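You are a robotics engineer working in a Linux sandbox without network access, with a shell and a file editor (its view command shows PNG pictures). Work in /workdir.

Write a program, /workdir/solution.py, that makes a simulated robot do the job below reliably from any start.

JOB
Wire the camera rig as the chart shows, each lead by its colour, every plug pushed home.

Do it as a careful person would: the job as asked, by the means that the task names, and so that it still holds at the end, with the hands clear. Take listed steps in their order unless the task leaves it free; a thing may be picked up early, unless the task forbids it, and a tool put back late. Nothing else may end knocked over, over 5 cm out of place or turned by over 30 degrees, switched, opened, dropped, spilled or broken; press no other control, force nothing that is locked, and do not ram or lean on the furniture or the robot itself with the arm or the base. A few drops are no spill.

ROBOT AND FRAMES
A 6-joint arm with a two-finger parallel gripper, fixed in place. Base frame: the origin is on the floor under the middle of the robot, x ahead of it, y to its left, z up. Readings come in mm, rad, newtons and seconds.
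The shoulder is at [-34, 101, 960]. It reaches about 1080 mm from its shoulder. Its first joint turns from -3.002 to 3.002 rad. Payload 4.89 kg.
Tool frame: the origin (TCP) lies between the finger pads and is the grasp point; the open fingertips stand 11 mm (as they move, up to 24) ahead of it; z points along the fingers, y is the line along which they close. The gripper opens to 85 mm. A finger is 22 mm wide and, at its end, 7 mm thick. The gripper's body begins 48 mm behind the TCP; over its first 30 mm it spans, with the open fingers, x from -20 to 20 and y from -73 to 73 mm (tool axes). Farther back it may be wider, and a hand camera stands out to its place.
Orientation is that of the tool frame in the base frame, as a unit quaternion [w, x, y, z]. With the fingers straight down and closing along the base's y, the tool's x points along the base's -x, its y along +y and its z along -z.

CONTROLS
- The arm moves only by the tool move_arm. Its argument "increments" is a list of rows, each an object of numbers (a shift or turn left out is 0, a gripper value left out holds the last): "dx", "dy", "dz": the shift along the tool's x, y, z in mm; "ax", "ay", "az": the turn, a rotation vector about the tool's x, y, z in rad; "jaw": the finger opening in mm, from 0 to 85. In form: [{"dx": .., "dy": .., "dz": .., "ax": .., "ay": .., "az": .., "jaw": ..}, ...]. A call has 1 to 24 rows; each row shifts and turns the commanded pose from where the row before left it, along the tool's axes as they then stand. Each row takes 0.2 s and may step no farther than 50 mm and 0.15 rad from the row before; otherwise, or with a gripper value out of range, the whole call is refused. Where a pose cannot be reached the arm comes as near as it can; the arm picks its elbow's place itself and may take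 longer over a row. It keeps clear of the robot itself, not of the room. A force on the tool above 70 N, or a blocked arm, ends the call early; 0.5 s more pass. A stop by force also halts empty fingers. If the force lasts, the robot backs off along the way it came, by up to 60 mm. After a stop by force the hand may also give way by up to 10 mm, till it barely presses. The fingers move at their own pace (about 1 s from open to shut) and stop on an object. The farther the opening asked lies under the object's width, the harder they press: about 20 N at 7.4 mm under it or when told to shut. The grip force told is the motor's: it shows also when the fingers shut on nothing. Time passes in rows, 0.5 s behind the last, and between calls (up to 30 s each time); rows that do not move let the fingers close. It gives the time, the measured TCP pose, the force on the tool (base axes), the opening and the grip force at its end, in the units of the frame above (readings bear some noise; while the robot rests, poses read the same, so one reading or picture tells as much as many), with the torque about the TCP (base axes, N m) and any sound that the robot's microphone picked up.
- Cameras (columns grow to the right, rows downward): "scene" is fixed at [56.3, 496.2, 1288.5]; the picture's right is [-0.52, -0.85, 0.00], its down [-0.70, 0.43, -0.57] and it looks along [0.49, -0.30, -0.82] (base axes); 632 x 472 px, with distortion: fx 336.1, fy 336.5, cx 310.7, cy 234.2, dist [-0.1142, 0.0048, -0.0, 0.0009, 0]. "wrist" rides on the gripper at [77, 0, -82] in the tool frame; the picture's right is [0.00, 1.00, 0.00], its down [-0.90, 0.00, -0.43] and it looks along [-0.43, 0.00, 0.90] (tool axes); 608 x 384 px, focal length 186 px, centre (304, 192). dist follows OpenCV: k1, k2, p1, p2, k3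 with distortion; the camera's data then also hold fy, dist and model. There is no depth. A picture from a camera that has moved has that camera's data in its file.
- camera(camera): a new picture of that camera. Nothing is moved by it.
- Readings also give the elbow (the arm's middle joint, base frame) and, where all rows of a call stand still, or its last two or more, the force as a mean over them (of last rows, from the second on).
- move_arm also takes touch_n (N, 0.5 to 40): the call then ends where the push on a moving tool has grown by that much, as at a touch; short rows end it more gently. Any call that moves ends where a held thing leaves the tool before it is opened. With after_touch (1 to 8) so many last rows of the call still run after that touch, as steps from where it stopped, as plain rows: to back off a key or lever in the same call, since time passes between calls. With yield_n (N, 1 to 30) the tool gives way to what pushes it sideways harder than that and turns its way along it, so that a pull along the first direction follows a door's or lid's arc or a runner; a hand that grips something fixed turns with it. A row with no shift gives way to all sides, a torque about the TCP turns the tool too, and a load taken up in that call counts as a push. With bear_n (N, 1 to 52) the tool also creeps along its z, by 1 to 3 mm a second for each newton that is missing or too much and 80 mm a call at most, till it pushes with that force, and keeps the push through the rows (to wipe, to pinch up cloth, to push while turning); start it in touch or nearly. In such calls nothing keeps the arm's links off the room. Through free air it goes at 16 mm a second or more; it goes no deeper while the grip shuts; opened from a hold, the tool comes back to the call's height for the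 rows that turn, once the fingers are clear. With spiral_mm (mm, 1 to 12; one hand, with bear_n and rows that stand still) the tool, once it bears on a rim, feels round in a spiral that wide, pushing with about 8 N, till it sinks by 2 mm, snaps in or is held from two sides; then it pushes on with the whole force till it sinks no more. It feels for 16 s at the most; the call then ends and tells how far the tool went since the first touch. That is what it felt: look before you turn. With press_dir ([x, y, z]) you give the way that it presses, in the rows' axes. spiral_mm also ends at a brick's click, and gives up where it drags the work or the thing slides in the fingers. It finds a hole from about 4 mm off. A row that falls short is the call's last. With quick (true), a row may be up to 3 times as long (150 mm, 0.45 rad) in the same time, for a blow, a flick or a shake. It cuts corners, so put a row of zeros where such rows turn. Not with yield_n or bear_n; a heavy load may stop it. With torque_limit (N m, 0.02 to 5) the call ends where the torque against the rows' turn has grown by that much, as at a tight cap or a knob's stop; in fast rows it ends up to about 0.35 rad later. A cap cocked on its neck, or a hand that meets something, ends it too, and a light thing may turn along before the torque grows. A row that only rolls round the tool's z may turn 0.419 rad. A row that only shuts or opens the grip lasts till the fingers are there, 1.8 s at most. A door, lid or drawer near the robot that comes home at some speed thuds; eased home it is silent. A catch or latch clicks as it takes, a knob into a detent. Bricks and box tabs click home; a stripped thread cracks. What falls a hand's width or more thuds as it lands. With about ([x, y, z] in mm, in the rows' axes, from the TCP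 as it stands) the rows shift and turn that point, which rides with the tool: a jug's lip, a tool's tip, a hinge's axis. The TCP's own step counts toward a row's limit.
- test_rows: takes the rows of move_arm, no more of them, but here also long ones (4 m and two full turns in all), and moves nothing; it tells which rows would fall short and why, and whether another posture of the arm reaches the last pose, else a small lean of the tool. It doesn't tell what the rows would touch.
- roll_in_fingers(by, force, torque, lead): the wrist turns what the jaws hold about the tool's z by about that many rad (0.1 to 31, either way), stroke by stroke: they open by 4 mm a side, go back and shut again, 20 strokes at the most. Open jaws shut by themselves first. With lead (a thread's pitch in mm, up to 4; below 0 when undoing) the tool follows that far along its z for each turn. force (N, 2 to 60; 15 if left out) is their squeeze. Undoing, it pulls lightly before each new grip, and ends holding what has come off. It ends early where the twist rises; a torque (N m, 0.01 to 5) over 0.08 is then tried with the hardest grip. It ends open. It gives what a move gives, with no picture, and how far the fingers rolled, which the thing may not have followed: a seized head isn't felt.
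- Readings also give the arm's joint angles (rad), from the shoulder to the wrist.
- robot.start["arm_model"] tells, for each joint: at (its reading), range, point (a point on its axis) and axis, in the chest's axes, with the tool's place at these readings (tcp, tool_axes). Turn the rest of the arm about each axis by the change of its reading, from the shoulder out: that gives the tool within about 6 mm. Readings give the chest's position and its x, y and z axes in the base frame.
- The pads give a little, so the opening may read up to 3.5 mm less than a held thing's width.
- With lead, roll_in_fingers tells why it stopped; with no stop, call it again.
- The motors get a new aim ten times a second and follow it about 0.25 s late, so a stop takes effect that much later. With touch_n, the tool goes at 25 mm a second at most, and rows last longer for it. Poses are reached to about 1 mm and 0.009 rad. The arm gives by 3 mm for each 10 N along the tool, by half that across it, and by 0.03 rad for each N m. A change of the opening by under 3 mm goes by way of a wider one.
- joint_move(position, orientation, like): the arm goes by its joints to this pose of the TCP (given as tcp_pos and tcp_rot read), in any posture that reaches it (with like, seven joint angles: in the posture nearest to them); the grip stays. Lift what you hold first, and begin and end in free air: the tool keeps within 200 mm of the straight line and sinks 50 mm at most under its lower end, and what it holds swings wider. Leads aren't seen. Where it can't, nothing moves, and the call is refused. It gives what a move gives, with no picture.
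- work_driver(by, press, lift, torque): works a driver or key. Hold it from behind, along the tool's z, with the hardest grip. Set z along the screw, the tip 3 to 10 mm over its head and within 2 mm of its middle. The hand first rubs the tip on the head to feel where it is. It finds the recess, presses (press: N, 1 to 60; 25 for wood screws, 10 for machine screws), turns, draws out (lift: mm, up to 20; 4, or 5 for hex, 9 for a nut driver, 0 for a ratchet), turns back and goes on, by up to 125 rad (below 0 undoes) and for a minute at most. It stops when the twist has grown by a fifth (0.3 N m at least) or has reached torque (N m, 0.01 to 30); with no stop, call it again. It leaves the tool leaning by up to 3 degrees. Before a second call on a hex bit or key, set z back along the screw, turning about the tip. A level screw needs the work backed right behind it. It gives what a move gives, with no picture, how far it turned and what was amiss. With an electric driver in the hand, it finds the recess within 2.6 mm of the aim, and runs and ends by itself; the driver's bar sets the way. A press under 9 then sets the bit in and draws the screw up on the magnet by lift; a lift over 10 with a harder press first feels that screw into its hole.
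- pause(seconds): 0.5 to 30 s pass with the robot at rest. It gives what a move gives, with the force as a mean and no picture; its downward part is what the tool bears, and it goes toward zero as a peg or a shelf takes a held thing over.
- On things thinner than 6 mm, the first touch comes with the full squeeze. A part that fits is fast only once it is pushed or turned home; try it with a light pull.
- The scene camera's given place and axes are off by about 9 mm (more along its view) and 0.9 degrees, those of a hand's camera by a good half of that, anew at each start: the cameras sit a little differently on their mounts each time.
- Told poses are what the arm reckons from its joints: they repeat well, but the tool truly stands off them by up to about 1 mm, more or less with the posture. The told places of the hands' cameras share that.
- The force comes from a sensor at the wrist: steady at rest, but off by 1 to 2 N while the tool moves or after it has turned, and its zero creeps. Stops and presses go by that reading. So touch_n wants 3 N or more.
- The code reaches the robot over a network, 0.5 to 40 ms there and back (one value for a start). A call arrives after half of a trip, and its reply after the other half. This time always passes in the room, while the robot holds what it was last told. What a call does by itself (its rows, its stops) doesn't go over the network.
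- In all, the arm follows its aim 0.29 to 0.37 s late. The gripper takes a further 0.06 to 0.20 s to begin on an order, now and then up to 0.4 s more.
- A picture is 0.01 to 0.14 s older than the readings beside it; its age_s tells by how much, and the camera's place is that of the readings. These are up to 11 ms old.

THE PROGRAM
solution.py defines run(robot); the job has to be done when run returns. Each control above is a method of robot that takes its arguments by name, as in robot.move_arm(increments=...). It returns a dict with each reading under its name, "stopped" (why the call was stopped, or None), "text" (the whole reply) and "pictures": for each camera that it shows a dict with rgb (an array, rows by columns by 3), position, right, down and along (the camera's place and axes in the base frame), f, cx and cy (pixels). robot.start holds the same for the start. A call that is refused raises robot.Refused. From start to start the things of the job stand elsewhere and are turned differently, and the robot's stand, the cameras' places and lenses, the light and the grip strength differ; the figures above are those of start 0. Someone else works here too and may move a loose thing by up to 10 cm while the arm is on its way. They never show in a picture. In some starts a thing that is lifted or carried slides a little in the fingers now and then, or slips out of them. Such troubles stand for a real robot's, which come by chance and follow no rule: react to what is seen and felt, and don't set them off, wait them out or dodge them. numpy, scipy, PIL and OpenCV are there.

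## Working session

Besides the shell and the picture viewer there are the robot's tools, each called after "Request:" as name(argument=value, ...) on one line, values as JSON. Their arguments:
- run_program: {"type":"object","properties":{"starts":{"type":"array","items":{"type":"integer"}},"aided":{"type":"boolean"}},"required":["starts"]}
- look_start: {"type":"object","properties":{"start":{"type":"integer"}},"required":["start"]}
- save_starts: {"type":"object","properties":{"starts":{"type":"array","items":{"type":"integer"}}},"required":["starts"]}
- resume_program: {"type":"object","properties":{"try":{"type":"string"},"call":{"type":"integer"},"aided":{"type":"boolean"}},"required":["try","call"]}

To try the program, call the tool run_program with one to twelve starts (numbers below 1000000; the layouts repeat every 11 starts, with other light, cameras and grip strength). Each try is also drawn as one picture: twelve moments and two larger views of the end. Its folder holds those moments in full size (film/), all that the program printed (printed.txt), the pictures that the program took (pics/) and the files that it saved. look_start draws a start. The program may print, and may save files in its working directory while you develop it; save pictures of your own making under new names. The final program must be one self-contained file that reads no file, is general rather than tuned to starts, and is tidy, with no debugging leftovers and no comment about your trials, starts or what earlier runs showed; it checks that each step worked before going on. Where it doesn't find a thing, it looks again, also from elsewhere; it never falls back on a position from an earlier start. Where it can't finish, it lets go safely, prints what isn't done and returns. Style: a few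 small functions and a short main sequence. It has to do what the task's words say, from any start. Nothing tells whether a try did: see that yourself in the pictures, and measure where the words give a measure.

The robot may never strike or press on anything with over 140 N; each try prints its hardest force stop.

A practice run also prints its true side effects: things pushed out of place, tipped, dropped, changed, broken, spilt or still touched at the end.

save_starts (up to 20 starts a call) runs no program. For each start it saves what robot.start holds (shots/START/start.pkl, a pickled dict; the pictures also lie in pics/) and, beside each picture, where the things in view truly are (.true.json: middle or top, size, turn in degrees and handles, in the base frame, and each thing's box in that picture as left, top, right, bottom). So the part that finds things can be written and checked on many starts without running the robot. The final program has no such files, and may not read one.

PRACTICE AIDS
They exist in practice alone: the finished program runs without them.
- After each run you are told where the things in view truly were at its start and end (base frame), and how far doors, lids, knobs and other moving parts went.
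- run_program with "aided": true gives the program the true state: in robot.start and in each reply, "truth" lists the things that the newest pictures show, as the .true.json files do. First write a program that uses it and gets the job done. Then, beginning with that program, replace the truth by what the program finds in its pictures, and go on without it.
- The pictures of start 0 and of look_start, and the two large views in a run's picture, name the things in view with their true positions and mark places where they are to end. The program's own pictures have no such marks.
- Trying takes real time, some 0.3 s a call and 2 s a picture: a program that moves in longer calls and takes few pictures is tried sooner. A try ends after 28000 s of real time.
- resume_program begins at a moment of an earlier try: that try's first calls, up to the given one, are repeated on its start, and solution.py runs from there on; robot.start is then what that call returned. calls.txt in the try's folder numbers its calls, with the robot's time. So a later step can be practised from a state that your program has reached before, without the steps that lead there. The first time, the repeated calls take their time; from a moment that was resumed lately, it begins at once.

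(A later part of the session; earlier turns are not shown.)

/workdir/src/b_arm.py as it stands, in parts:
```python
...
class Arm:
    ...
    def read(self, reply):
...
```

Request:
run_program(starts=[0,1,2,3,4,5,6,7,8,9,10])

```text
start 0: the program ran to its end; ended at 1271 s after 831 calls; force stops 0; side effects: none; picture: runs/009_start0/film.png
truly, at the start (base frame, mm): blue lead middle [677.0, -17.0, 743.0]; blue plug middle [573.0, -80.0, 747.0], turned 41.0 degrees; blue plug middle [558.0, -43.0, 747.0], turned -49.0 degrees; green lead middle [797.0, 540.0, 744.0]; green plug middle [682.0, 499.0, 747.0], turned 114.0 degrees; green plug middle [676.0, 547.0, 747.0], turned 8.0 degrees; yellow lead middle [730.0, -174.0, 743.0]; yellow plug middle [606.0, -173.0, 747.0], turned -30.0 degrees; yellow plug middle [613.0, -134.0, 747.0], turned -41.0 degrees; purple lead middle [627.0, 603.0, 743.0]; purple plug middle [507.0, 572.0, 747.0], turned 26.0 degrees; purple plug middle [504.0, 612.0, 747.0], turned -20.0 degrees; orange lead middle [681.0, 545.0, 743.0]; orange plug middle [578.0, 482.0, 747.0], turned 15.0 degrees; orange plug middle [558.0, 518.0, 747.0], turned -124.0 degrees; red lead middle [755.0, 33.0, 767.0]
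truly, at the end (base frame, mm): blue lead middle [676.0, -16.0, 743.0]; blue plug middle [573.0, -80.0, 747.0], turned -55.0 degrees; blue plug middle [558.0, -41.0, 747.0], turned -139.0 degrees; green lead middle [516.0, 458.0, 774.0]; green plug middle [622.0, 581.0, 749.0], turned -67.0 degrees; green plug middle [545.0, 337.0, 798.0], turned 86.0 degrees; yellow lead middle [730.0, -174.0, 743.0]; yellow plug middle [606.0, -173.0, 747.0], turned -30.0 degrees; yellow plug middle [613.0, -134.0, 747.0], turned -41.0 degrees; purple lead middle [609.0, 107.0, 804.0]; purple plug middle [535.0, 237.0, 796.0], turned -29.0 degrees; purple plug middle [562.0, -63.0, 747.0], turned -124.0 degrees; orange lead middle [682.0, 545.0, 743.0]; orange plug middle [578.0, 482.0, 747.0], turned 1.0 degrees; orange plug middle [558.0, 518.0, 747.0], turned -61.0 degrees; red lead middle [755.0, 33.0, 767.0]
Not done: red, orange, yellow, green, blue, purple

start 1: the program ran to its end; ended at 1477 s after 896 calls; force stops 2, the hardest at 70 N; side effects: none; picture: runs/009_start1/film.png
truly, at the start (base frame, mm): blue lead middle [631.0, -186.0, 743.0]; blue plug middle [519.0, -215.0, 747.0], turned -133.0 degrees; blue plug middle [507.0, -177.0, 747.0], turned 126.0 degrees; green lead middle [798.0, 385.0, 743.0]; green plug middle [683.0, 345.0, 747.0], turned 80.0 degrees; green plug middle [676.0, 384.0, 747.0], turned 21.0 degrees; yellow lead middle [735.0, -357.0, 743.0]; yellow plug middle [618.0, -314.0, 747.0], turned -49.0 degrees; yellow plug middle [638.0, -279.0, 747.0], turned -60.0 degrees; purple lead middle [628.0, 579.0, 743.0]; purple plug middle [527.0, 506.0, 747.0], turned 6.0 degrees; purple plug middle [509.0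, 542.0, 747.0], turned -4.0 degrees; orange lead middle [706.0, 424.0, 743.0]; orange plug middle [580.0, 411.0, 747.0], turned -156.0 degrees; orange plug middle [592.0, 450.0, 747.0], turned -15.0 degrees; red lead middle [687.0, -105.0, 743.0]
truly, at the end (base frame, mm): blue lead middle [619.0, 264.0, 805.0]; blue plug middle [679.0, 253.0, 818.0], turned -81.0 degrees; blue plug middle [553.0, 218.0, 798.0], turned -80.0 degrees; green lead middle [683.0, 115.0, 830.0]; green plug middle [561.0, 168.0, 798.0], turned 96.0 degrees; green plug middle [713.0, 20.0, 818.0], turned -80.0 degrees; yellow lead middle [735.0, -357.0, 743.0]; yellow plug middle [618.0, -314.0, 747.0], turned -49.0 degrees; yellow plug middle [638.0, -279.0, 747.0], turned -60.0 degrees; purple lead middle [628.0, 579.0, 743.0]; purple plug middle [527.0, 506.0, 747.0], turned 6.0 degrees; purple plug middle [509.0, 542.0, 747.0], turned -4.0 degrees; orange lead middle [706.0, 427.0, 743.0]; orange plug middle [580.0, 412.0, 747.0], turned -138.0 degrees; orange plug middle [592.0, 450.0, 747.0], turned 15.0 degrees; red lead middle [637.0, -17.0, 857.0]
Not done: orange, yellow, purple

start 2: the program ran to its end; ended at 1387 s after 773 calls; force stops 0; side effects: none; picture: runs/009_start2/film.png
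truly, at the start (base frame, mm): blue lead middle [834.0, -260.0, 743.0]; blue plug middle [715.0, -285.0, 747.0], turned 10.0 degrees; blue plug middle [713.0, -245.0, 747.0], turned -50.0 degrees; green lead middle [742.0, 309.0, 743.0]; green plug middle [623.0, 286.0, 747.0], turned 101.0 degrees; green plug middle [622.0, 326.0, 747.0], turned 174.0 degrees; yellow lead middle [695.0, -427.0, 743.0]; yellow plug middle [575.0, -395.0, 747.0], turned -44.0 degrees; yellow plug middle [592.0, -359.0, 747.0], turned -55.0 degrees; purple lead middle [698.0, 427.0, 743.0]; purple plug middle [580.0, 466.0, 747.0], turned -46.0 degrees; purple plug middle [599.0, 501.0, 747.0], turned 170.0 degrees; orange lead middle [777.0, 452.0, 745.0]; orange plug middle [692.0, 362.0, 747.0], turned 34.0 degrees; orange plug middle [667.0, 395.0, 747.0], turned 38.0 degrees; red lead middle [851.0, -183.0, 743.0]
truly, at the end (base frame, mm): blue lead middle [718.0, 176.0, 832.0]; blue plug middle [756.0, 203.0, 818.0], turned 86.0 degrees; blue plug middle [624.0, 195.0, 801.0], turned -95.0 degrees; green lead middle [693.0, 217.0, 792.0]; green plug middle [621.0, 145.0, 798.0], turned -95.0 degrees; yellow lead middle [713.0, 78.0, 819.0]; yellow plug middle [752.0, 155.0, 816.0], turned -30.0 degrees; yellow plug middle [617.0, 96.0, 796.0], turned -3.0 degrees; purple lead middle [702.0, 6.0, 848.0]; purple plug middle [747.0, 85.0, 816.0], turned -120.0 degrees; purple plug middle [613.0, 46.0, 796.0], turned -4.0 degrees; orange lead middle [703.0, -85.0, 826.0]; orange plug middle [734.0, -80.0, 819.0], turned -28.0 degrees; orange plug middle [609.0, -4.0, 796.0], turned -4.0 degrees; red lead middle [697.0, -19.0, 820.0]; red plug middle [605.0, -54.0, 798.0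], turned -25.0 degrees
Not done: green

start 3: the program ran to its end; ended at 1566 s after 925 calls; force stops 0; side effects: none; picture: runs/009_start3/film.png
truly, at the start (base frame, mm): blue lead middle [737.0, -197.0, 743.0]; blue plug middle [631.0, -257.0, 747.0], turned 70.0 degrees; blue plug middle [618.0, -220.0, 747.0], turned -71.0 degrees; green lead middle [700.0, 292.0, 743.0]; green plug middle [605.0, 217.0, 747.0], turned -93.0 degrees; green plug middle [602.0, 257.0, 747.0], turned -154.0 degrees; yellow lead middle [764.0, -341.0, 743.0]; yellow plug middle [644.0, -374.0, 747.0], turned -14.0 degrees; yellow plug middle [640.0, -334.0, 747.0], turned -25.0 degrees; purple lead middle [875.0, 438.0, 743.0]; purple plug middle [762.0, 488.0, 747.0], turned -53.0 degrees; purple plug middle [784.0, 522.0, 747.0], turned -64.0 degrees; orange lead middle [795.0, 311.0, 743.0]; orange plug middle [675.0, 339.0, 747.0], turned -22.0 degrees; orange plug middle [691.0, 376.0, 747.0], turned -19.0 degrees; red lead middle [730.0, -128.0, 743.0]
truly, at the end (base frame, mm): blue lead middle [779.0, 166.0, 808.0]; blue plug middle [828.0, 219.0, 818.0], turned 91.0 degrees; blue plug middle [698.0, 201.0, 798.0], turned -92.0 degrees; green lead middle [749.0, 69.0, 833.0]; green plug middle [829.0, -17.0, 818.0], turned 92.0 degrees; green plug middle [699.0, 151.0, 798.0], turned 92.0 degrees; purple lead middle [875.0, 438.0, 743.0]; purple plug middle [762.0, 488.0, 747.0], turned -53.0 degrees; purple plug middle [784.0, 522.0, 747.0], turned -64.0 degrees; orange lead middle [738.0, -123.0, 790.0]; orange plug middle [699.0, 2.0, 796.0], turned -24.0 degrees; orange plug middle [887.0, -201.0, 748.0], turned 84.0 degrees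; red lead middle [803.0, -42.0, 833.0]; red plug middle [829.0, 53.0, 818.0], turned 67.0 degrees; red plug middle [699.0, -48.0, 798.0], turned -23.0 degrees; camera rig middle [767.0, 77.0, 772.0], turned -90.0 degrees
Not done: orange, yellow, purple

start 4: the program ran to its end; ended at 1185 s after 650 calls; force stops 0; side effects: none; picture: runs/009_start4/film.png
truly, at the start (base frame, mm): blue lead middle [744.0, -147.0, 743.0]; blue plug middle [624.0, -133.0, 747.0], turned 167.0 degrees; blue plug middle [635.0, -95.0, 747.0], turned 119.0 degrees; green lead middle [862.0, 460.0, 743.0]; green plug middle [742.0, 423.0, 747.0], turned 175.0 degrees; green plug middle [750.0, 442.0, 747.0], turned -6.0 degrees; yellow lead middle [693.0, -163.0, 746.0]; yellow plug middle [590.0, -227.0, 747.0], turned 28.0 degrees; yellow plug middle [571.0, -192.0, 747.0], turned -6.0 degrees; purple lead middle [695.0, 589.0, 743.0]; purple plug middle [571.0, 567.0, 747.0], turned -111.0 degrees; purple plug middle [575.0, 606.0, 747.0], turned -99.0 degrees; orange lead middle [763.0, 520.0, 743.0]; orange plug middle [638.0, 517.0, 747.0], turned -96.0 degrees; orange plug middle [645.0, 556.0, 747.0], turned 21.0 degrees; red lead middle [842.0, -89.0, 743.0]
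truly, at the end (base frame, mm): blue lead middle [728.0, 315.0, 825.0]; blue plug middle [609.0, 328.0, 798.0], turned -92.0 degrees; blue plug middle [740.0, 337.0, 818.0], turned 86.0 degrees; green lead middle [727.0, 651.0, 759.0]; green plug middle [777.0, 537.0, 747.0], turned -168.0 degrees; green plug middle [625.0, 605.0, 747.0], turned 88.0 degrees; yellow lead middle [636.0, 98.0, 777.0]; yellow plug middle [576.0, -81.0, 747.0], turned 89.0 degrees; yellow plug middle [602.0, 229.0, 796.0], turned -26.0 degrees; purple lead middle [693.0, 142.0, 844.0]; purple plug middle [732.0, 219.0, 816.0], turned -117.0 degrees; purple plug middle [599.0, 179.0, 796.0], turned -5.0 degrees; orange lead middle [712.0, 63.0, 830.0]; orange plug middle [721.0, 54.0, 816.0], turned -26.0 degrees; orange plug middle [596.0, 129.0, 796.0], turned -4.0 degrees; red lead middle [696.0, 113.0, 831.0]
Not done: yellow, green

start 5: the program did not end by itself; ended at 1036 s after 604 calls; force stops 0; side effects: none; picture: runs/009_start5/film.png
truly, at the start (base frame, mm): blue lead middle [809.0, -195.0, 743.0]; blue plug middle [688.0, -185.0, 747.0], turned -30.0 degrees; blue plug middle [698.0, -146.0, 747.0], turned -67.0 degrees; green lead middle [821.0, 408.0, 743.0]; green plug middle [699.0, 388.0, 747.0], turned 172.0 degrees; green plug middle [703.0, 429.0, 747.0], turned 3.0 degrees; yellow lead middle [669.0, -239.0, 743.0]; yellow plug middle [562.0, -294.0, 747.0], turned -5.0 degrees; yellow plug middle [545.0, -258.0, 747.0], turned -140.0 degrees; purple lead middle [633.0, 403.0, 743.0]; purple plug middle [509.0, 414.0, 747.0], turned 174.0 degrees; purple plug middle [520.0, 452.0, 747.0], turned -26.0 degrees; orange lead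 middle [705.0, 558.0, 743.0]; orange plug middle [611.0, 477.0, 747.0], turned 11.0 degrees; orange plug middle [590.0, 511.0, 747.0], turned 0.0 degrees; red lead middle [695.0, -57.0, 743.0]
truly, at the end (base frame, mm): blue lead middle [573.0, 358.0, 769.0]; blue plug middle [497.0, 525.0, 747.0], turned -6.0 degrees; blue plug middle [548.0, 276.0, 798.0], turned -85.0 degrees; green lead middle [660.0, 196.0, 833.0]; green plug middle [694.0, 68.0, 818.0], turned 94.0 degrees; green plug middle [551.0, 226.0, 798.0], turned 95.0 degrees; yellow lead middle [669.0, -239.0, 743.0]; yellow plug middle [562.0, -294.0, 747.0], turned -5.0 degrees; yellow plug middle [545.0, -258.0, 747.0], turned -139.0 degrees; purple lead middle [661.0, 105.0, 829.0]; purple plug middle [685.0, 185.0, 816.0], turned -22.0 degrees; purple plug middle [559.0, 126.0, 796.0], turned -17.0 degrees; orange lead middle [703.0, 558.0, 743.0]; orange plug middle [611.0, 477.0, 747.0], turned 23.0 degrees; orange plug middle [587.0, 509.0, 747.0], turned -166.0 degrees; red lead middle [695.0, -57.0, 743.0]

start 6: the program ran to its end; ended at 1562 s after 899 calls; force stops 0; side effects: none; picture: runs/009_start6/film.png
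truly, at the start (base frame, mm): blue lead middle [727.0, -155.0, 743.0]; blue plug middle [626.0, -222.0, 747.0], turned 43.0 degrees; blue plug middle [609.0, -186.0, 747.0], turned -154.0 degrees; green lead middle [593.0, 409.0, 743.0]; green plug middle [485.0, 353.0, 747.0], turned 120.0 degrees; green plug middle [473.0, 391.0, 747.0], turned -180.0 degrees; yellow lead middle [689.0, -281.0, 743.0]; yellow plug middle [585.0, -349.0, 747.0], turned 4.0 degrees; yellow plug middle [569.0, -313.0, 747.0], turned -7.0 degrees; purple lead middle [734.0, 501.0, 743.0]; purple plug middle [613.0, 473.0, 747.0], turned -45.0 degrees; purple plug middle [611.0, 514.0, 747.0], turned 4.0 degrees; orange lead middle [586.0, 502.0, 743.0]; orange plug middle [480.0, 438.0, 747.0], turned -161.0 degrees; orange plug middle [465.0, 475.0, 747.0], turned -60.0 degrees; red lead middle [589.0, -162.0, 744.0]
truly, at the end (base frame, mm): blue lead middle [595.0, 287.0, 807.0]; blue plug middle [646.0, 269.0, 818.0], turned -84.0 degrees; blue plug middle [518.0, 243.0, 798.0], turned -86.0 degrees; green lead middle [624.0, 170.0, 824.0]; green plug middle [661.0, 35.0, 818.0], turned 93.0 degrees; green plug middle [521.0, 194.0, 798.0], turned 92.0 degrees; yellow lead middle [632.0, 156.0, 850.0]; yellow plug middle [649.0, 221.0, 816.0], turned -41.0 degrees; yellow plug middle [524.0, 144.0, 796.0], turned 48.0 degrees; purple lead middle [578.0, 163.0, 807.0]; purple plug middle [654.0, 151.0, 816.0], turned -65.0 degrees; purple plug middle [527.0, 94.0, 796.0], turned 95.0 degrees; orange lead middle [643.0, 19.0, 841.0]; orange plug middle [665.0, -15.0, 819.0], turned 118.0 degrees; orange plug middle [531.0, 44.0, 796.0], turned -41.0 degrees; red lead middle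 [636.0, 21.0, 827.0]
Not done: yellow

start 7: the program ran to its end; ended at 911 s after 524 calls; force stops 0; side effects: none; picture: runs/009_start7/film.png
truly, at the start (base frame, mm): blue lead middle [742.0, -61.0, 744.0]; blue plug middle [643.0, -131.0, 747.0], turned 41.0 degrees; blue plug middle [625.0, -94.0, 747.0], turned -85.0 degrees; green lead middle [833.0, 499.0, 744.0]; green plug middle [712.0, 489.0, 747.0], turned -9.0 degrees; green plug middle [715.0, 528.0, 747.0], turned -93.0 degrees; yellow lead middle [756.0, -211.0, 743.0]; yellow plug middle [633.0, -223.0, 747.0], turned -24.0 degrees; yellow plug middle [635.0, -183.0, 747.0], turned -35.0 degrees; purple lead middle [677.0, 684.0, 743.0]; purple plug middle [570.0, 622.0, 747.0], turned 1.0 degrees; purple plug middle [556.0, 659.0, 747.0], turned -10.0 degrees; orange lead middle [734.0, 486.0, 743.0]; orange plug middle [611.0, 468.0, 747.0], turned -175.0 degrees; orange plug middle [612.0, 508.0, 747.0], turned -98.0 degrees; red lead middle [783.0, -35.0, 745.0]
truly, at the end (base frame, mm): blue lead middle [699.0, 381.0, 804.0]; blue plug middle [750.0, 336.0, 819.0], turned 89.0 degrees; blue plug middle [620.0, 321.0, 798.0], turned 87.0 degrees; green lead middle [713.0, 380.0, 792.0]; green plug middle [618.0, 271.0, 798.0], turned -91.0 degrees; yellow lead middle [716.0, 296.0, 843.0]; yellow plug middle [749.0, 287.0, 816.0], turned 134.0 degrees; yellow plug middle [617.0, 221.0, 796.0], turned -22.0 degrees; purple lead middle [685.0, 621.0, 743.0]; purple plug middle [566.0, 621.0, 747.0], turned -18.0 degrees; purple plug middle [562.0, 646.0, 747.0], turned 5.0 degrees; orange lead middle [692.0, 32.0, 811.0]; orange plug middle [744.0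, 51.0, 816.0], turned 65.0 degrees; orange plug middle [615.0, 121.0, 796.0], turned -22.0 degrees; red lead middle [744.0, 466.0, 748.0]; red plug middle [740.0, 583.0, 748.0], turned 107.0 degrees
Not done: red, green, purple

start 8: the program ran to its end; ended at 687 s after 391 calls; force stops 0; side effects: none; picture: runs/009_start8/film.png
truly, at the start (base frame, mm): blue lead middle [834.0, -294.0, 744.0]; blue plug middle [712.0, -288.0, 747.0], turned -11.0 degrees; blue plug middle [722.0, -251.0, 747.0], turned -87.0 degrees; green lead middle [863.0, 371.0, 744.0]; green plug middle [775.0, 284.0, 747.0], turned 153.0 degrees; green plug middle [755.0, 319.0, 747.0], turned 140.0 degrees; yellow lead middle [751.0, -337.0, 743.0]; yellow plug middle [644.0, -396.0, 747.0], turned 40.0 degrees; yellow plug middle [628.0, -360.0, 747.0], turned -147.0 degrees; purple lead middle [838.0, 429.0, 743.0]; purple plug middle [721.0, 469.0, 747.0], turned -82.0 degrees; purple plug middle [739.0, 505.0, 747.0], turned -135.0 degrees; orange lead middle [739.0, 341.0, 744.0]; orange plug middle [618.0, 328.0, 747.0], turned 27.0 degrees; orange plug middle [620.0, 369.0, 747.0], turned 58.0 degrees; red lead middle [786.0, -170.0, 743.0]
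truly, at the end (base frame, mm): blue lead middle [835.0, -289.0, 744.0]; blue plug middle [713.0, -285.0, 747.0], turned -11.0 degrees; blue plug middle [721.0, -249.0, 747.0], turned -9.0 degrees; green lead middle [863.0, 371.0, 744.0]; green plug middle [775.0, 284.0, 747.0], turned 139.0 degrees; green plug middle [755.0, 319.0, 747.0], turned 82.0 degrees; yellow lead middle [751.0, -337.0, 743.0]; yellow plug middle [644.0, -396.0, 747.0], turned 42.0 degrees; yellow plug middle [628.0, -359.0, 747.0], turned -33.0 degrees; purple lead middle [838.0, 429.0, 743.0]; purple plug middle [721.0, 469.0, 747.0], turned -82.0 degrees; purple plug middle [739.0, 505.0, 747.0], turned -135.0 degrees; orange lead middle [731.0, -136.0, 788.0]; orange plug middle [671.0, -26.0, 796.0], turned -25.0 degrees; orange plug middle [684.0, -299.0, 749.0], turned -11.0 degrees; red lead middle [773.0, -72.0, 834.0]
Not done: orange, yellow, green, blue, purple

start 9: the program ran to its end; ended at 995 s after 582 calls; force stops 0; side effects: none; picture: runs/009_start9/film.png
truly, at the start (base frame, mm): blue lead middle [673.0, -245.0, 743.0]; blue plug middle [559.0, -267.0, 747.0], turned -82.0 degrees; blue plug middle [550.0, -228.0, 747.0], turned 177.0 degrees; green lead middle [768.0, 304.0, 743.0]; green plug middle [649.0, 277.0, 747.0], turned 72.0 degrees; green plug middle [647.0, 317.0, 747.0], turned 14.0 degrees; yellow lead middle [869.0, -331.0, 743.0]; yellow plug middle [755.0, -379.0, 747.0], turned -7.0 degrees; yellow plug middle [745.0, -340.0, 747.0], turned -17.0 degrees; purple lead middle [752.0, 578.0, 743.0]; purple plug middle [658.0, 497.0, 747.0], turned -12.0 degrees; purple plug middle [637.0, 531.0, 747.0], turned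 -28.0 degrees; orange lead middle [673.0, 358.0, 743.0]; orange plug middle [550.0, 343.0, 747.0], turned -22.0 degrees; orange plug middle [551.0, 383.0, 747.0], turned -33.0 degrees; red lead middle [852.0, -203.0, 743.0]
truly, at the end (base frame, mm): blue lead middle [682.0, 226.0, 805.0]; blue plug middle [748.0, 208.0, 818.0], turned -92.0 degrees; blue plug middle [617.0, 197.0, 798.0], turned -91.0 degrees; green lead middle [715.0, 89.0, 828.0]; green plug middle [737.0, -28.0, 818.0], turned 88.0 degrees; green plug middle [615.0, 147.0, 798.0], turned 85.0 degrees; yellow lead middle [722.0, 84.0, 841.0]; yellow plug middle [746.0, 160.0, 816.0], turned -93.0 degrees; yellow plug middle [612.0, 97.0, 796.0], turned -4.0 degrees; purple lead middle [729.0, 35.0, 837.0]; purple plug middle [610.0, 47.0, 796.0], turned -26.0 degrees; purple plug middle [742.0, 90.0, 816.0], turned -115.0 degrees; orange lead middle [717.0, -1.0, 828.0]; orange plug middle [608.0, -3.0, 796.0], turned -25.0 degrees; orange plug middle [734.0, -76.0, 815.0], turned -92.0 degrees; red lead middle [701.0, 4.0, 831.0]
All six leads are connected.

start 10: the program ran to its end; ended at 1692 s after 934 calls; force stops 0; side effects: none; picture: runs/009_start10/film.png
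truly, at the start (base frame, mm): blue lead middle [878.0, -330.0, 743.0]; blue plug middle [768.0, -280.0, 747.0], turned -26.0 degrees; blue plug middle [790.0, -247.0, 747.0], turned -87.0 degrees; green lead middle [907.0, 294.0, 743.0]; green plug middle [784.0, 282.0, 747.0], turned 163.0 degrees; green plug middle [792.0, 321.0, 747.0], turned 108.0 degrees; yellow lead middle [826.0, -443.0, 743.0]; yellow plug middle [707.0, -406.0, 747.0], turned -47.0 degrees; yellow plug middle [725.0, -371.0, 747.0], turned -57.0 degrees; purple lead middle [830.0, 442.0, 743.0]; purple plug middle [706.0, 445.0, 747.0], turned -30.0 degrees; purple plug middle [713.0, 484.0, 747.0], turned -41.0 degrees; orange lead middle [805.0, 343.0, 743.0]; orange plug middle [680.0, 331.0, 747.0], turned -132.0 degrees; orange plug middle [697.0, 367.0, 747.0], turned 1.0 degrees; red lead middle [769.0, -190.0, 743.0]
truly, at the end (base frame, mm): blue lead middle [809.0, 139.0, 841.0]; blue plug middle [723.0, 191.0, 798.0], turned -92.0 degrees; blue plug middle [854.0, 201.0, 818.0], turned -93.0 degrees; green lead middle [794.0, 213.0, 775.0]; green plug middle [924.0, 356.0, 747.0], turned -52.0 degrees; green plug middle [721.0, 141.0, 798.0], turned -91.0 degrees; yellow lead middle [771.0, -34.0, 808.0]; yellow plug middle [674.0, -165.0, 747.0], turned 83.0 degrees; yellow plug middle [718.0, 92.0, 796.0], turned -4.0 degrees; purple lead middle [843.0, 40.0, 841.0]; purple plug middle [715.0, 42.0, 796.0], turned -2.0 degrees; purple plug middle [847.0, 83.0, 816.0], turned -1.0 degrees; orange lead middle [840.0, -47.0, 836.0]; orange plug middle [838.0, -83.0, 816.0], turned -27.0 degrees; orange plug middle [712.0, -8.0, 796.0], turned -29.0 degrees; red lead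 middle [811.0, -53.0, 823.0]
Not done: yellow, green
```

```bash
cd /workdir; cat > lg.py <<'E'
# one line per step
import re,sys
for d in sys.argv[1:]:
    a=None
    if ':' in d: d,a=d.split(':',1)
    t=open(f'runs/{d}/log.txt').read(); print('==',d)
    out=[]
    for st in re.split(r'\n(?=\[\d+\])',t)[1:]:
        L=st.split('\n'); o=re.match(r'\[(\d+)\]',L[0]).group(1)+' n%d'%len(eval(L[0][L[0].index('s [')+2:]))
        for l in L[1:]:
            l=l.strip()
            if m:=re.match(r'seen (\w+) \[(.*?)\] m\S+ (\S+)',l): o+=' %s(%s)%s'%(m[1][:2],','.join('%.0f'%float(x) for x in m[2].split()),'' if float(m[3])>.9 else 'f'+m[3])
            elif m:=re.match(r'lean (\S+) crowd (\S+) (\S+)',l): o+=' L'+m[1]+('' if m[2]==m[3]=='0.00' else f'c{m[2]}/{m[3]}')
            elif m:=re.match(r'in (\d+) yaw (\S+) (\S+) depth (\S+) sank (\S+)',l): o+=f' in{m[1]}y{float(m[2]):.1f}'+('OK' if m[3]=='snap' else f'FAIL d{m[4]} s{m[5]}')
            elif l.startswith('square'): o+=' sq?' if 'None' in l else ''
            elif 'STOP' in l and 'as much as was asked' in l: o+=' T'
            elif 'SHORT' in l: o+=' SHORT'
            elif m:=re.match(r'shift to \[(.*?)\] (\S+)',l): o+=' >%s,%s'%(','.join(x.rstrip('.') for x in m[1].split()[:2]),m[2][:-2])
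            elif re.match(r'([a-z]-?\d+ ?)*$',l) or l.startswith('land'): pass
            else: o+=' |'+re.sub(r'\s+',' ',l)[:70]
        out.append(o)
    print('\n'.join(eval('out[%s]'%a) if a else out))
E
python3 lg.py 009_start0::14 009_start8 009_start7 009_start2:8: 009_start6:14:
```

```text
== 009_start0
37 n0 pu(509,571,747,-175,0,-0) L0.8 in3y-0.4OK
70 n1 pu(549,-75,751,-114,13,-8) L0c0.18/0.16
85 n1 pu(549,-75,751,-114,13,-9) L0c0.18/0.15
100 n1 |start over purple |[103] HEARD pop in3y-0.4OK
126 n1 pu(583,-48,753,-117,2,3) L0.95c0.13/0.23 L0c0.17/0.33
141 n1 pu(583,-48,753,-116,2,4) L0.95c0.12/0.23 L0c0.17/0.32
156 n1 |start over purple |[159] HEARD pop in3y-0.4OK
182 n1 gr(676,546,747,-172,0,-10) L0c0.00/0.03 >593,601,136 T
207 n1 gr(594,599,747,147,0,-4) L0.95 |blade 0.59/0.09 0.78/0.20 in1y1.6OK
239 n2 gr(637,612,747,62,2,-8) L0 >617,589,-7 T
266 n2 gr(639,583,747,33,4,-7) L0 >629,601,-1
291 n2 gr(643,585,747,32,2,-13) L0 >617,589,-3 T
316 n2 gr(628,580,748,28,3,-13) L0 >617,589,-6 T
341 n2 gr(628,578,748,27,2,-16) L0 >617,589,-8 T
== 009_start8
37 n0 re(672,-204,747,-169,2,-0) L0.95 in5y-0.4OK
72 n1 re(716,-167,743,-51,2,-22)f0.13
88 n1 re(773,-316,749,-77,11,8) L0c0.07/0.03
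103 n1 re(773,-317,749,-77,11,9) L0c0.07/0.03
118 n1 |start over red |[121] HEARD pop in5y-0.4OK
144 n1 re(790,-316,750,-101,17,7) L0c0.00/0.04 >659,-273,-136 T
169 n1 re(662,-273,747,-123,1,1) L0.95 in9y-2.0OK
201 n2 or(621,329,747,178,1,-1) L1.1 in4y-0.4OK
234 n3 or(678,-290,747,-102,1,2) L0.8 T |no grip [ 0.2 0.1 10.1 0. -0. ] 23.1
255 n3 or(678,-289,746,-102,1,4) L0.8 T |no grip [ 0.3 -0.8 7.4 0. -0. ] 23.5
276 n3 |start over orange |[279] HEARD pop in4y-0.4OK
302 n3 |start over orange |[305] HEARD pop in4y-0.4FAIL d9.9 s12.4 in4y-0.4FAIL d8.6 s11.0 in4y-0.4OK
340 n3 |start over orange |[343] HEARD pop in4y-0.4OK
366 n3 |start over orange |[369] HEARD pop in4y-0.4OK
392 n3 |Not done: orange, yellow, green, blue, purple
== 009_start7
37 n0 bl(625,-94,747,-153,0,2) L0.95 |blade 0.73/0.03 0.66/0.09 in0y1.6OK
70 n1 bl(664,515,752,69,2,16) L0c0.00/0.02 >583,564,69 T
95 n1 bl(584,567,748,79,9,-8) L0.95 |blade 0.03/0.12 0.21/0.27 in6y0.0FAIL d-1.3 s1.1 in6y1.6OK
135 n2 ye(638,-183,747,176,-0,-0) L1.1 in2y-0.4OK
167 n3 ye(680,-78,746,-86,1,6) L0.95 in7y0.8OK
200 n4 SHORT SHORT SHORT re(730,556,754,-26,-13,3)f0.87 L0c0.28/0.51
218 n4 pu(557,660,747,-159,0,2) L0 >571,636,133 T
244 n4 pu(568,620,747,162,0,3) L0.8c0.07/0.05 L0c0.12/0.08
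259 n4 pu(564,645,746,169,-0,-4) L0c0.12/0.11
274 n4 or(614,507,746,-180,0,4) L0 >619,504,-59 T
300 n4 or(589,490,748,-78,0,13) L1.1 in4y-0.4OK
334 n5 or(622,-184,746,-70,1,7) L0.95 in11y-2.0OK
366 n6 gr(608,482,747,160,1,7) L0.95 |blade 0.69/0.08 0.63/0.10 sq? in1y-1.6OK
399 n7 gr(700,526,744,106,-3,22)f0.00
414 n7 gr(723,532,743,115,-3,25)f0.00
429 n7 gr(862,502,746,46,2,-9) L0 SHORT
445 n7 gr(862,502,746,46,2,-9) L0 SHORT
461 n7 |start over green |[464] HEARD pop sq? in1y-1.6OK
489 n7 gr(676,542,746,127,3,22)f0.00
504 n7 SHORT SHORT SHORT SHORT SHORT SHORT SHORT re(749,572,761,-40,-5,-29) L1.1c0.14/0.23 L0c0.20/0.35
525 n7 |Not done: red, green, purple
== 009_start2
211 n1 ye(593,-360,747,156,-0,-2) L0.95 in2y0.0OK
243 n2 ye(636,-198,747,-96,2,4) L0.8 in7y-2.0OK
275 n3 re(679,-181,746,145,1,-1) L0.95 in5y-0.4OK
307 n4 re(650,-372,746,-113,0,2) L1.1 sq? in9y-2.0OK
339 n5 bl(712,-246,746,-177,0,-0) L0.8 |blade 0.41/0.02 0.73/0.01 sq? in0y-1.6OK
373 n6 bl(735,462,750,84,16,-8) L0c0.00/0.06 >594,397,67
398 n6 bl(589,397,747,104,1,-3) L0 >594,397,69
423 n6 bl(592,403,746,99,1,-4) L0 >594,397,65
448 n6 bl(594,404,746,95,1,-4) L0 >594,409,129 T
473 n6 bl(592,410,746,120,1,-2) L0.95 |blade 0.63/0.06 0.41/0.06 in6y-1.6OK
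507 n7 pu(600,499,747,153,-0,-0) L1.1 in3y0.0OK
540 n8 pu(633,-272,747,-100,1,3) L0.8 sq? in8y-2.0OK
572 n9 or(667,396,746,-140,-0,1) L0 >654,385,-88
597 n9 or(653,383,747,-88,0,1) L1.1 in4y0.0OK
631 n10 or(645,-295,746,-95,2,4) L0 >642,-299,-129 T
656 n10 or(636,-308,747,-99,2,5) L0.8 in11y-2.0OK
688 n11 |start over green T
703 n11 |start over green |[706] HEARD pop sq? in1y-1.6OK
730 n11 gr(708,395,748,87,2,-19) L0.8 |no grip [ 0.7 -0.2 0.6 0. -0. ] 19.2
752 n11 gr(708,395,748,87,2,-20) L0.8 |no grip [ 0.3 -0.1 -0.4 0. -0. ] 19.2
774 n11 |Not done: green
== 009_start6
414 n3 re(555,-239,746,-99,0,6) L0.8 in9y-2.0OK
446 n4 bl(610,-186,747,-156,0,1) L0 >605,-189,170 T
471 n4 bl(607,-190,747,-180,-0,-1) L1.1 |blade 0.29/0.02 0.45/0.31 in0y-1.6OK
506 n5 bl(539,514,750,98,14,2) L0c0.01/0.03 >461,543,81 T
531 n5 bl(460,528,750,106,8,18) L0.95 |blade 0.16/0.10 0.14/0.12 in6y1.6OK
563 n6 ye(572,-312,747,-156,-0,0) L1.1 in2y0.8OK
596 n7 ye(593,-142,747,-93,1,5) L0.8 sq? in7y0.8OK
629 n8 or(470,476,747,-159,0,1) L1.1 in4y-0.8OK
662 n9 or(608,-260,747,-80,0,3) L0 >557,-249,-132 T
687 n9 or(555,-252,746,-111,-0,6) L0.8 sq? in11y0.4OK
720 n10 pu(573,490,747,-137,0,1) L0 >569,471,-85 T
745 n10 pu(570,469,746,-78,0,2) L1.1 sq? in3y1.6OK
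778 n11 pu(592,388,750,86,17,-6) L0 >461,387,69 T
803 n11 pu(462,382,747,74,1,-5) L0.95 in8y-1.2OK |not standing yellow 2 [0.0, 0.0, 0.0, 0.0, 1.0]
837 n11 ye(763,-158,707,122,6,-14)f0.00
852 n11 ye(816,-207,714,-176,-14,14)f0.00
869 n11 ye(769,-157,708,-58,-9,-11)f0.00
884 n11 ye(822,-203,719,-22,-8,-19)f0.00 |Not done: yellow
```

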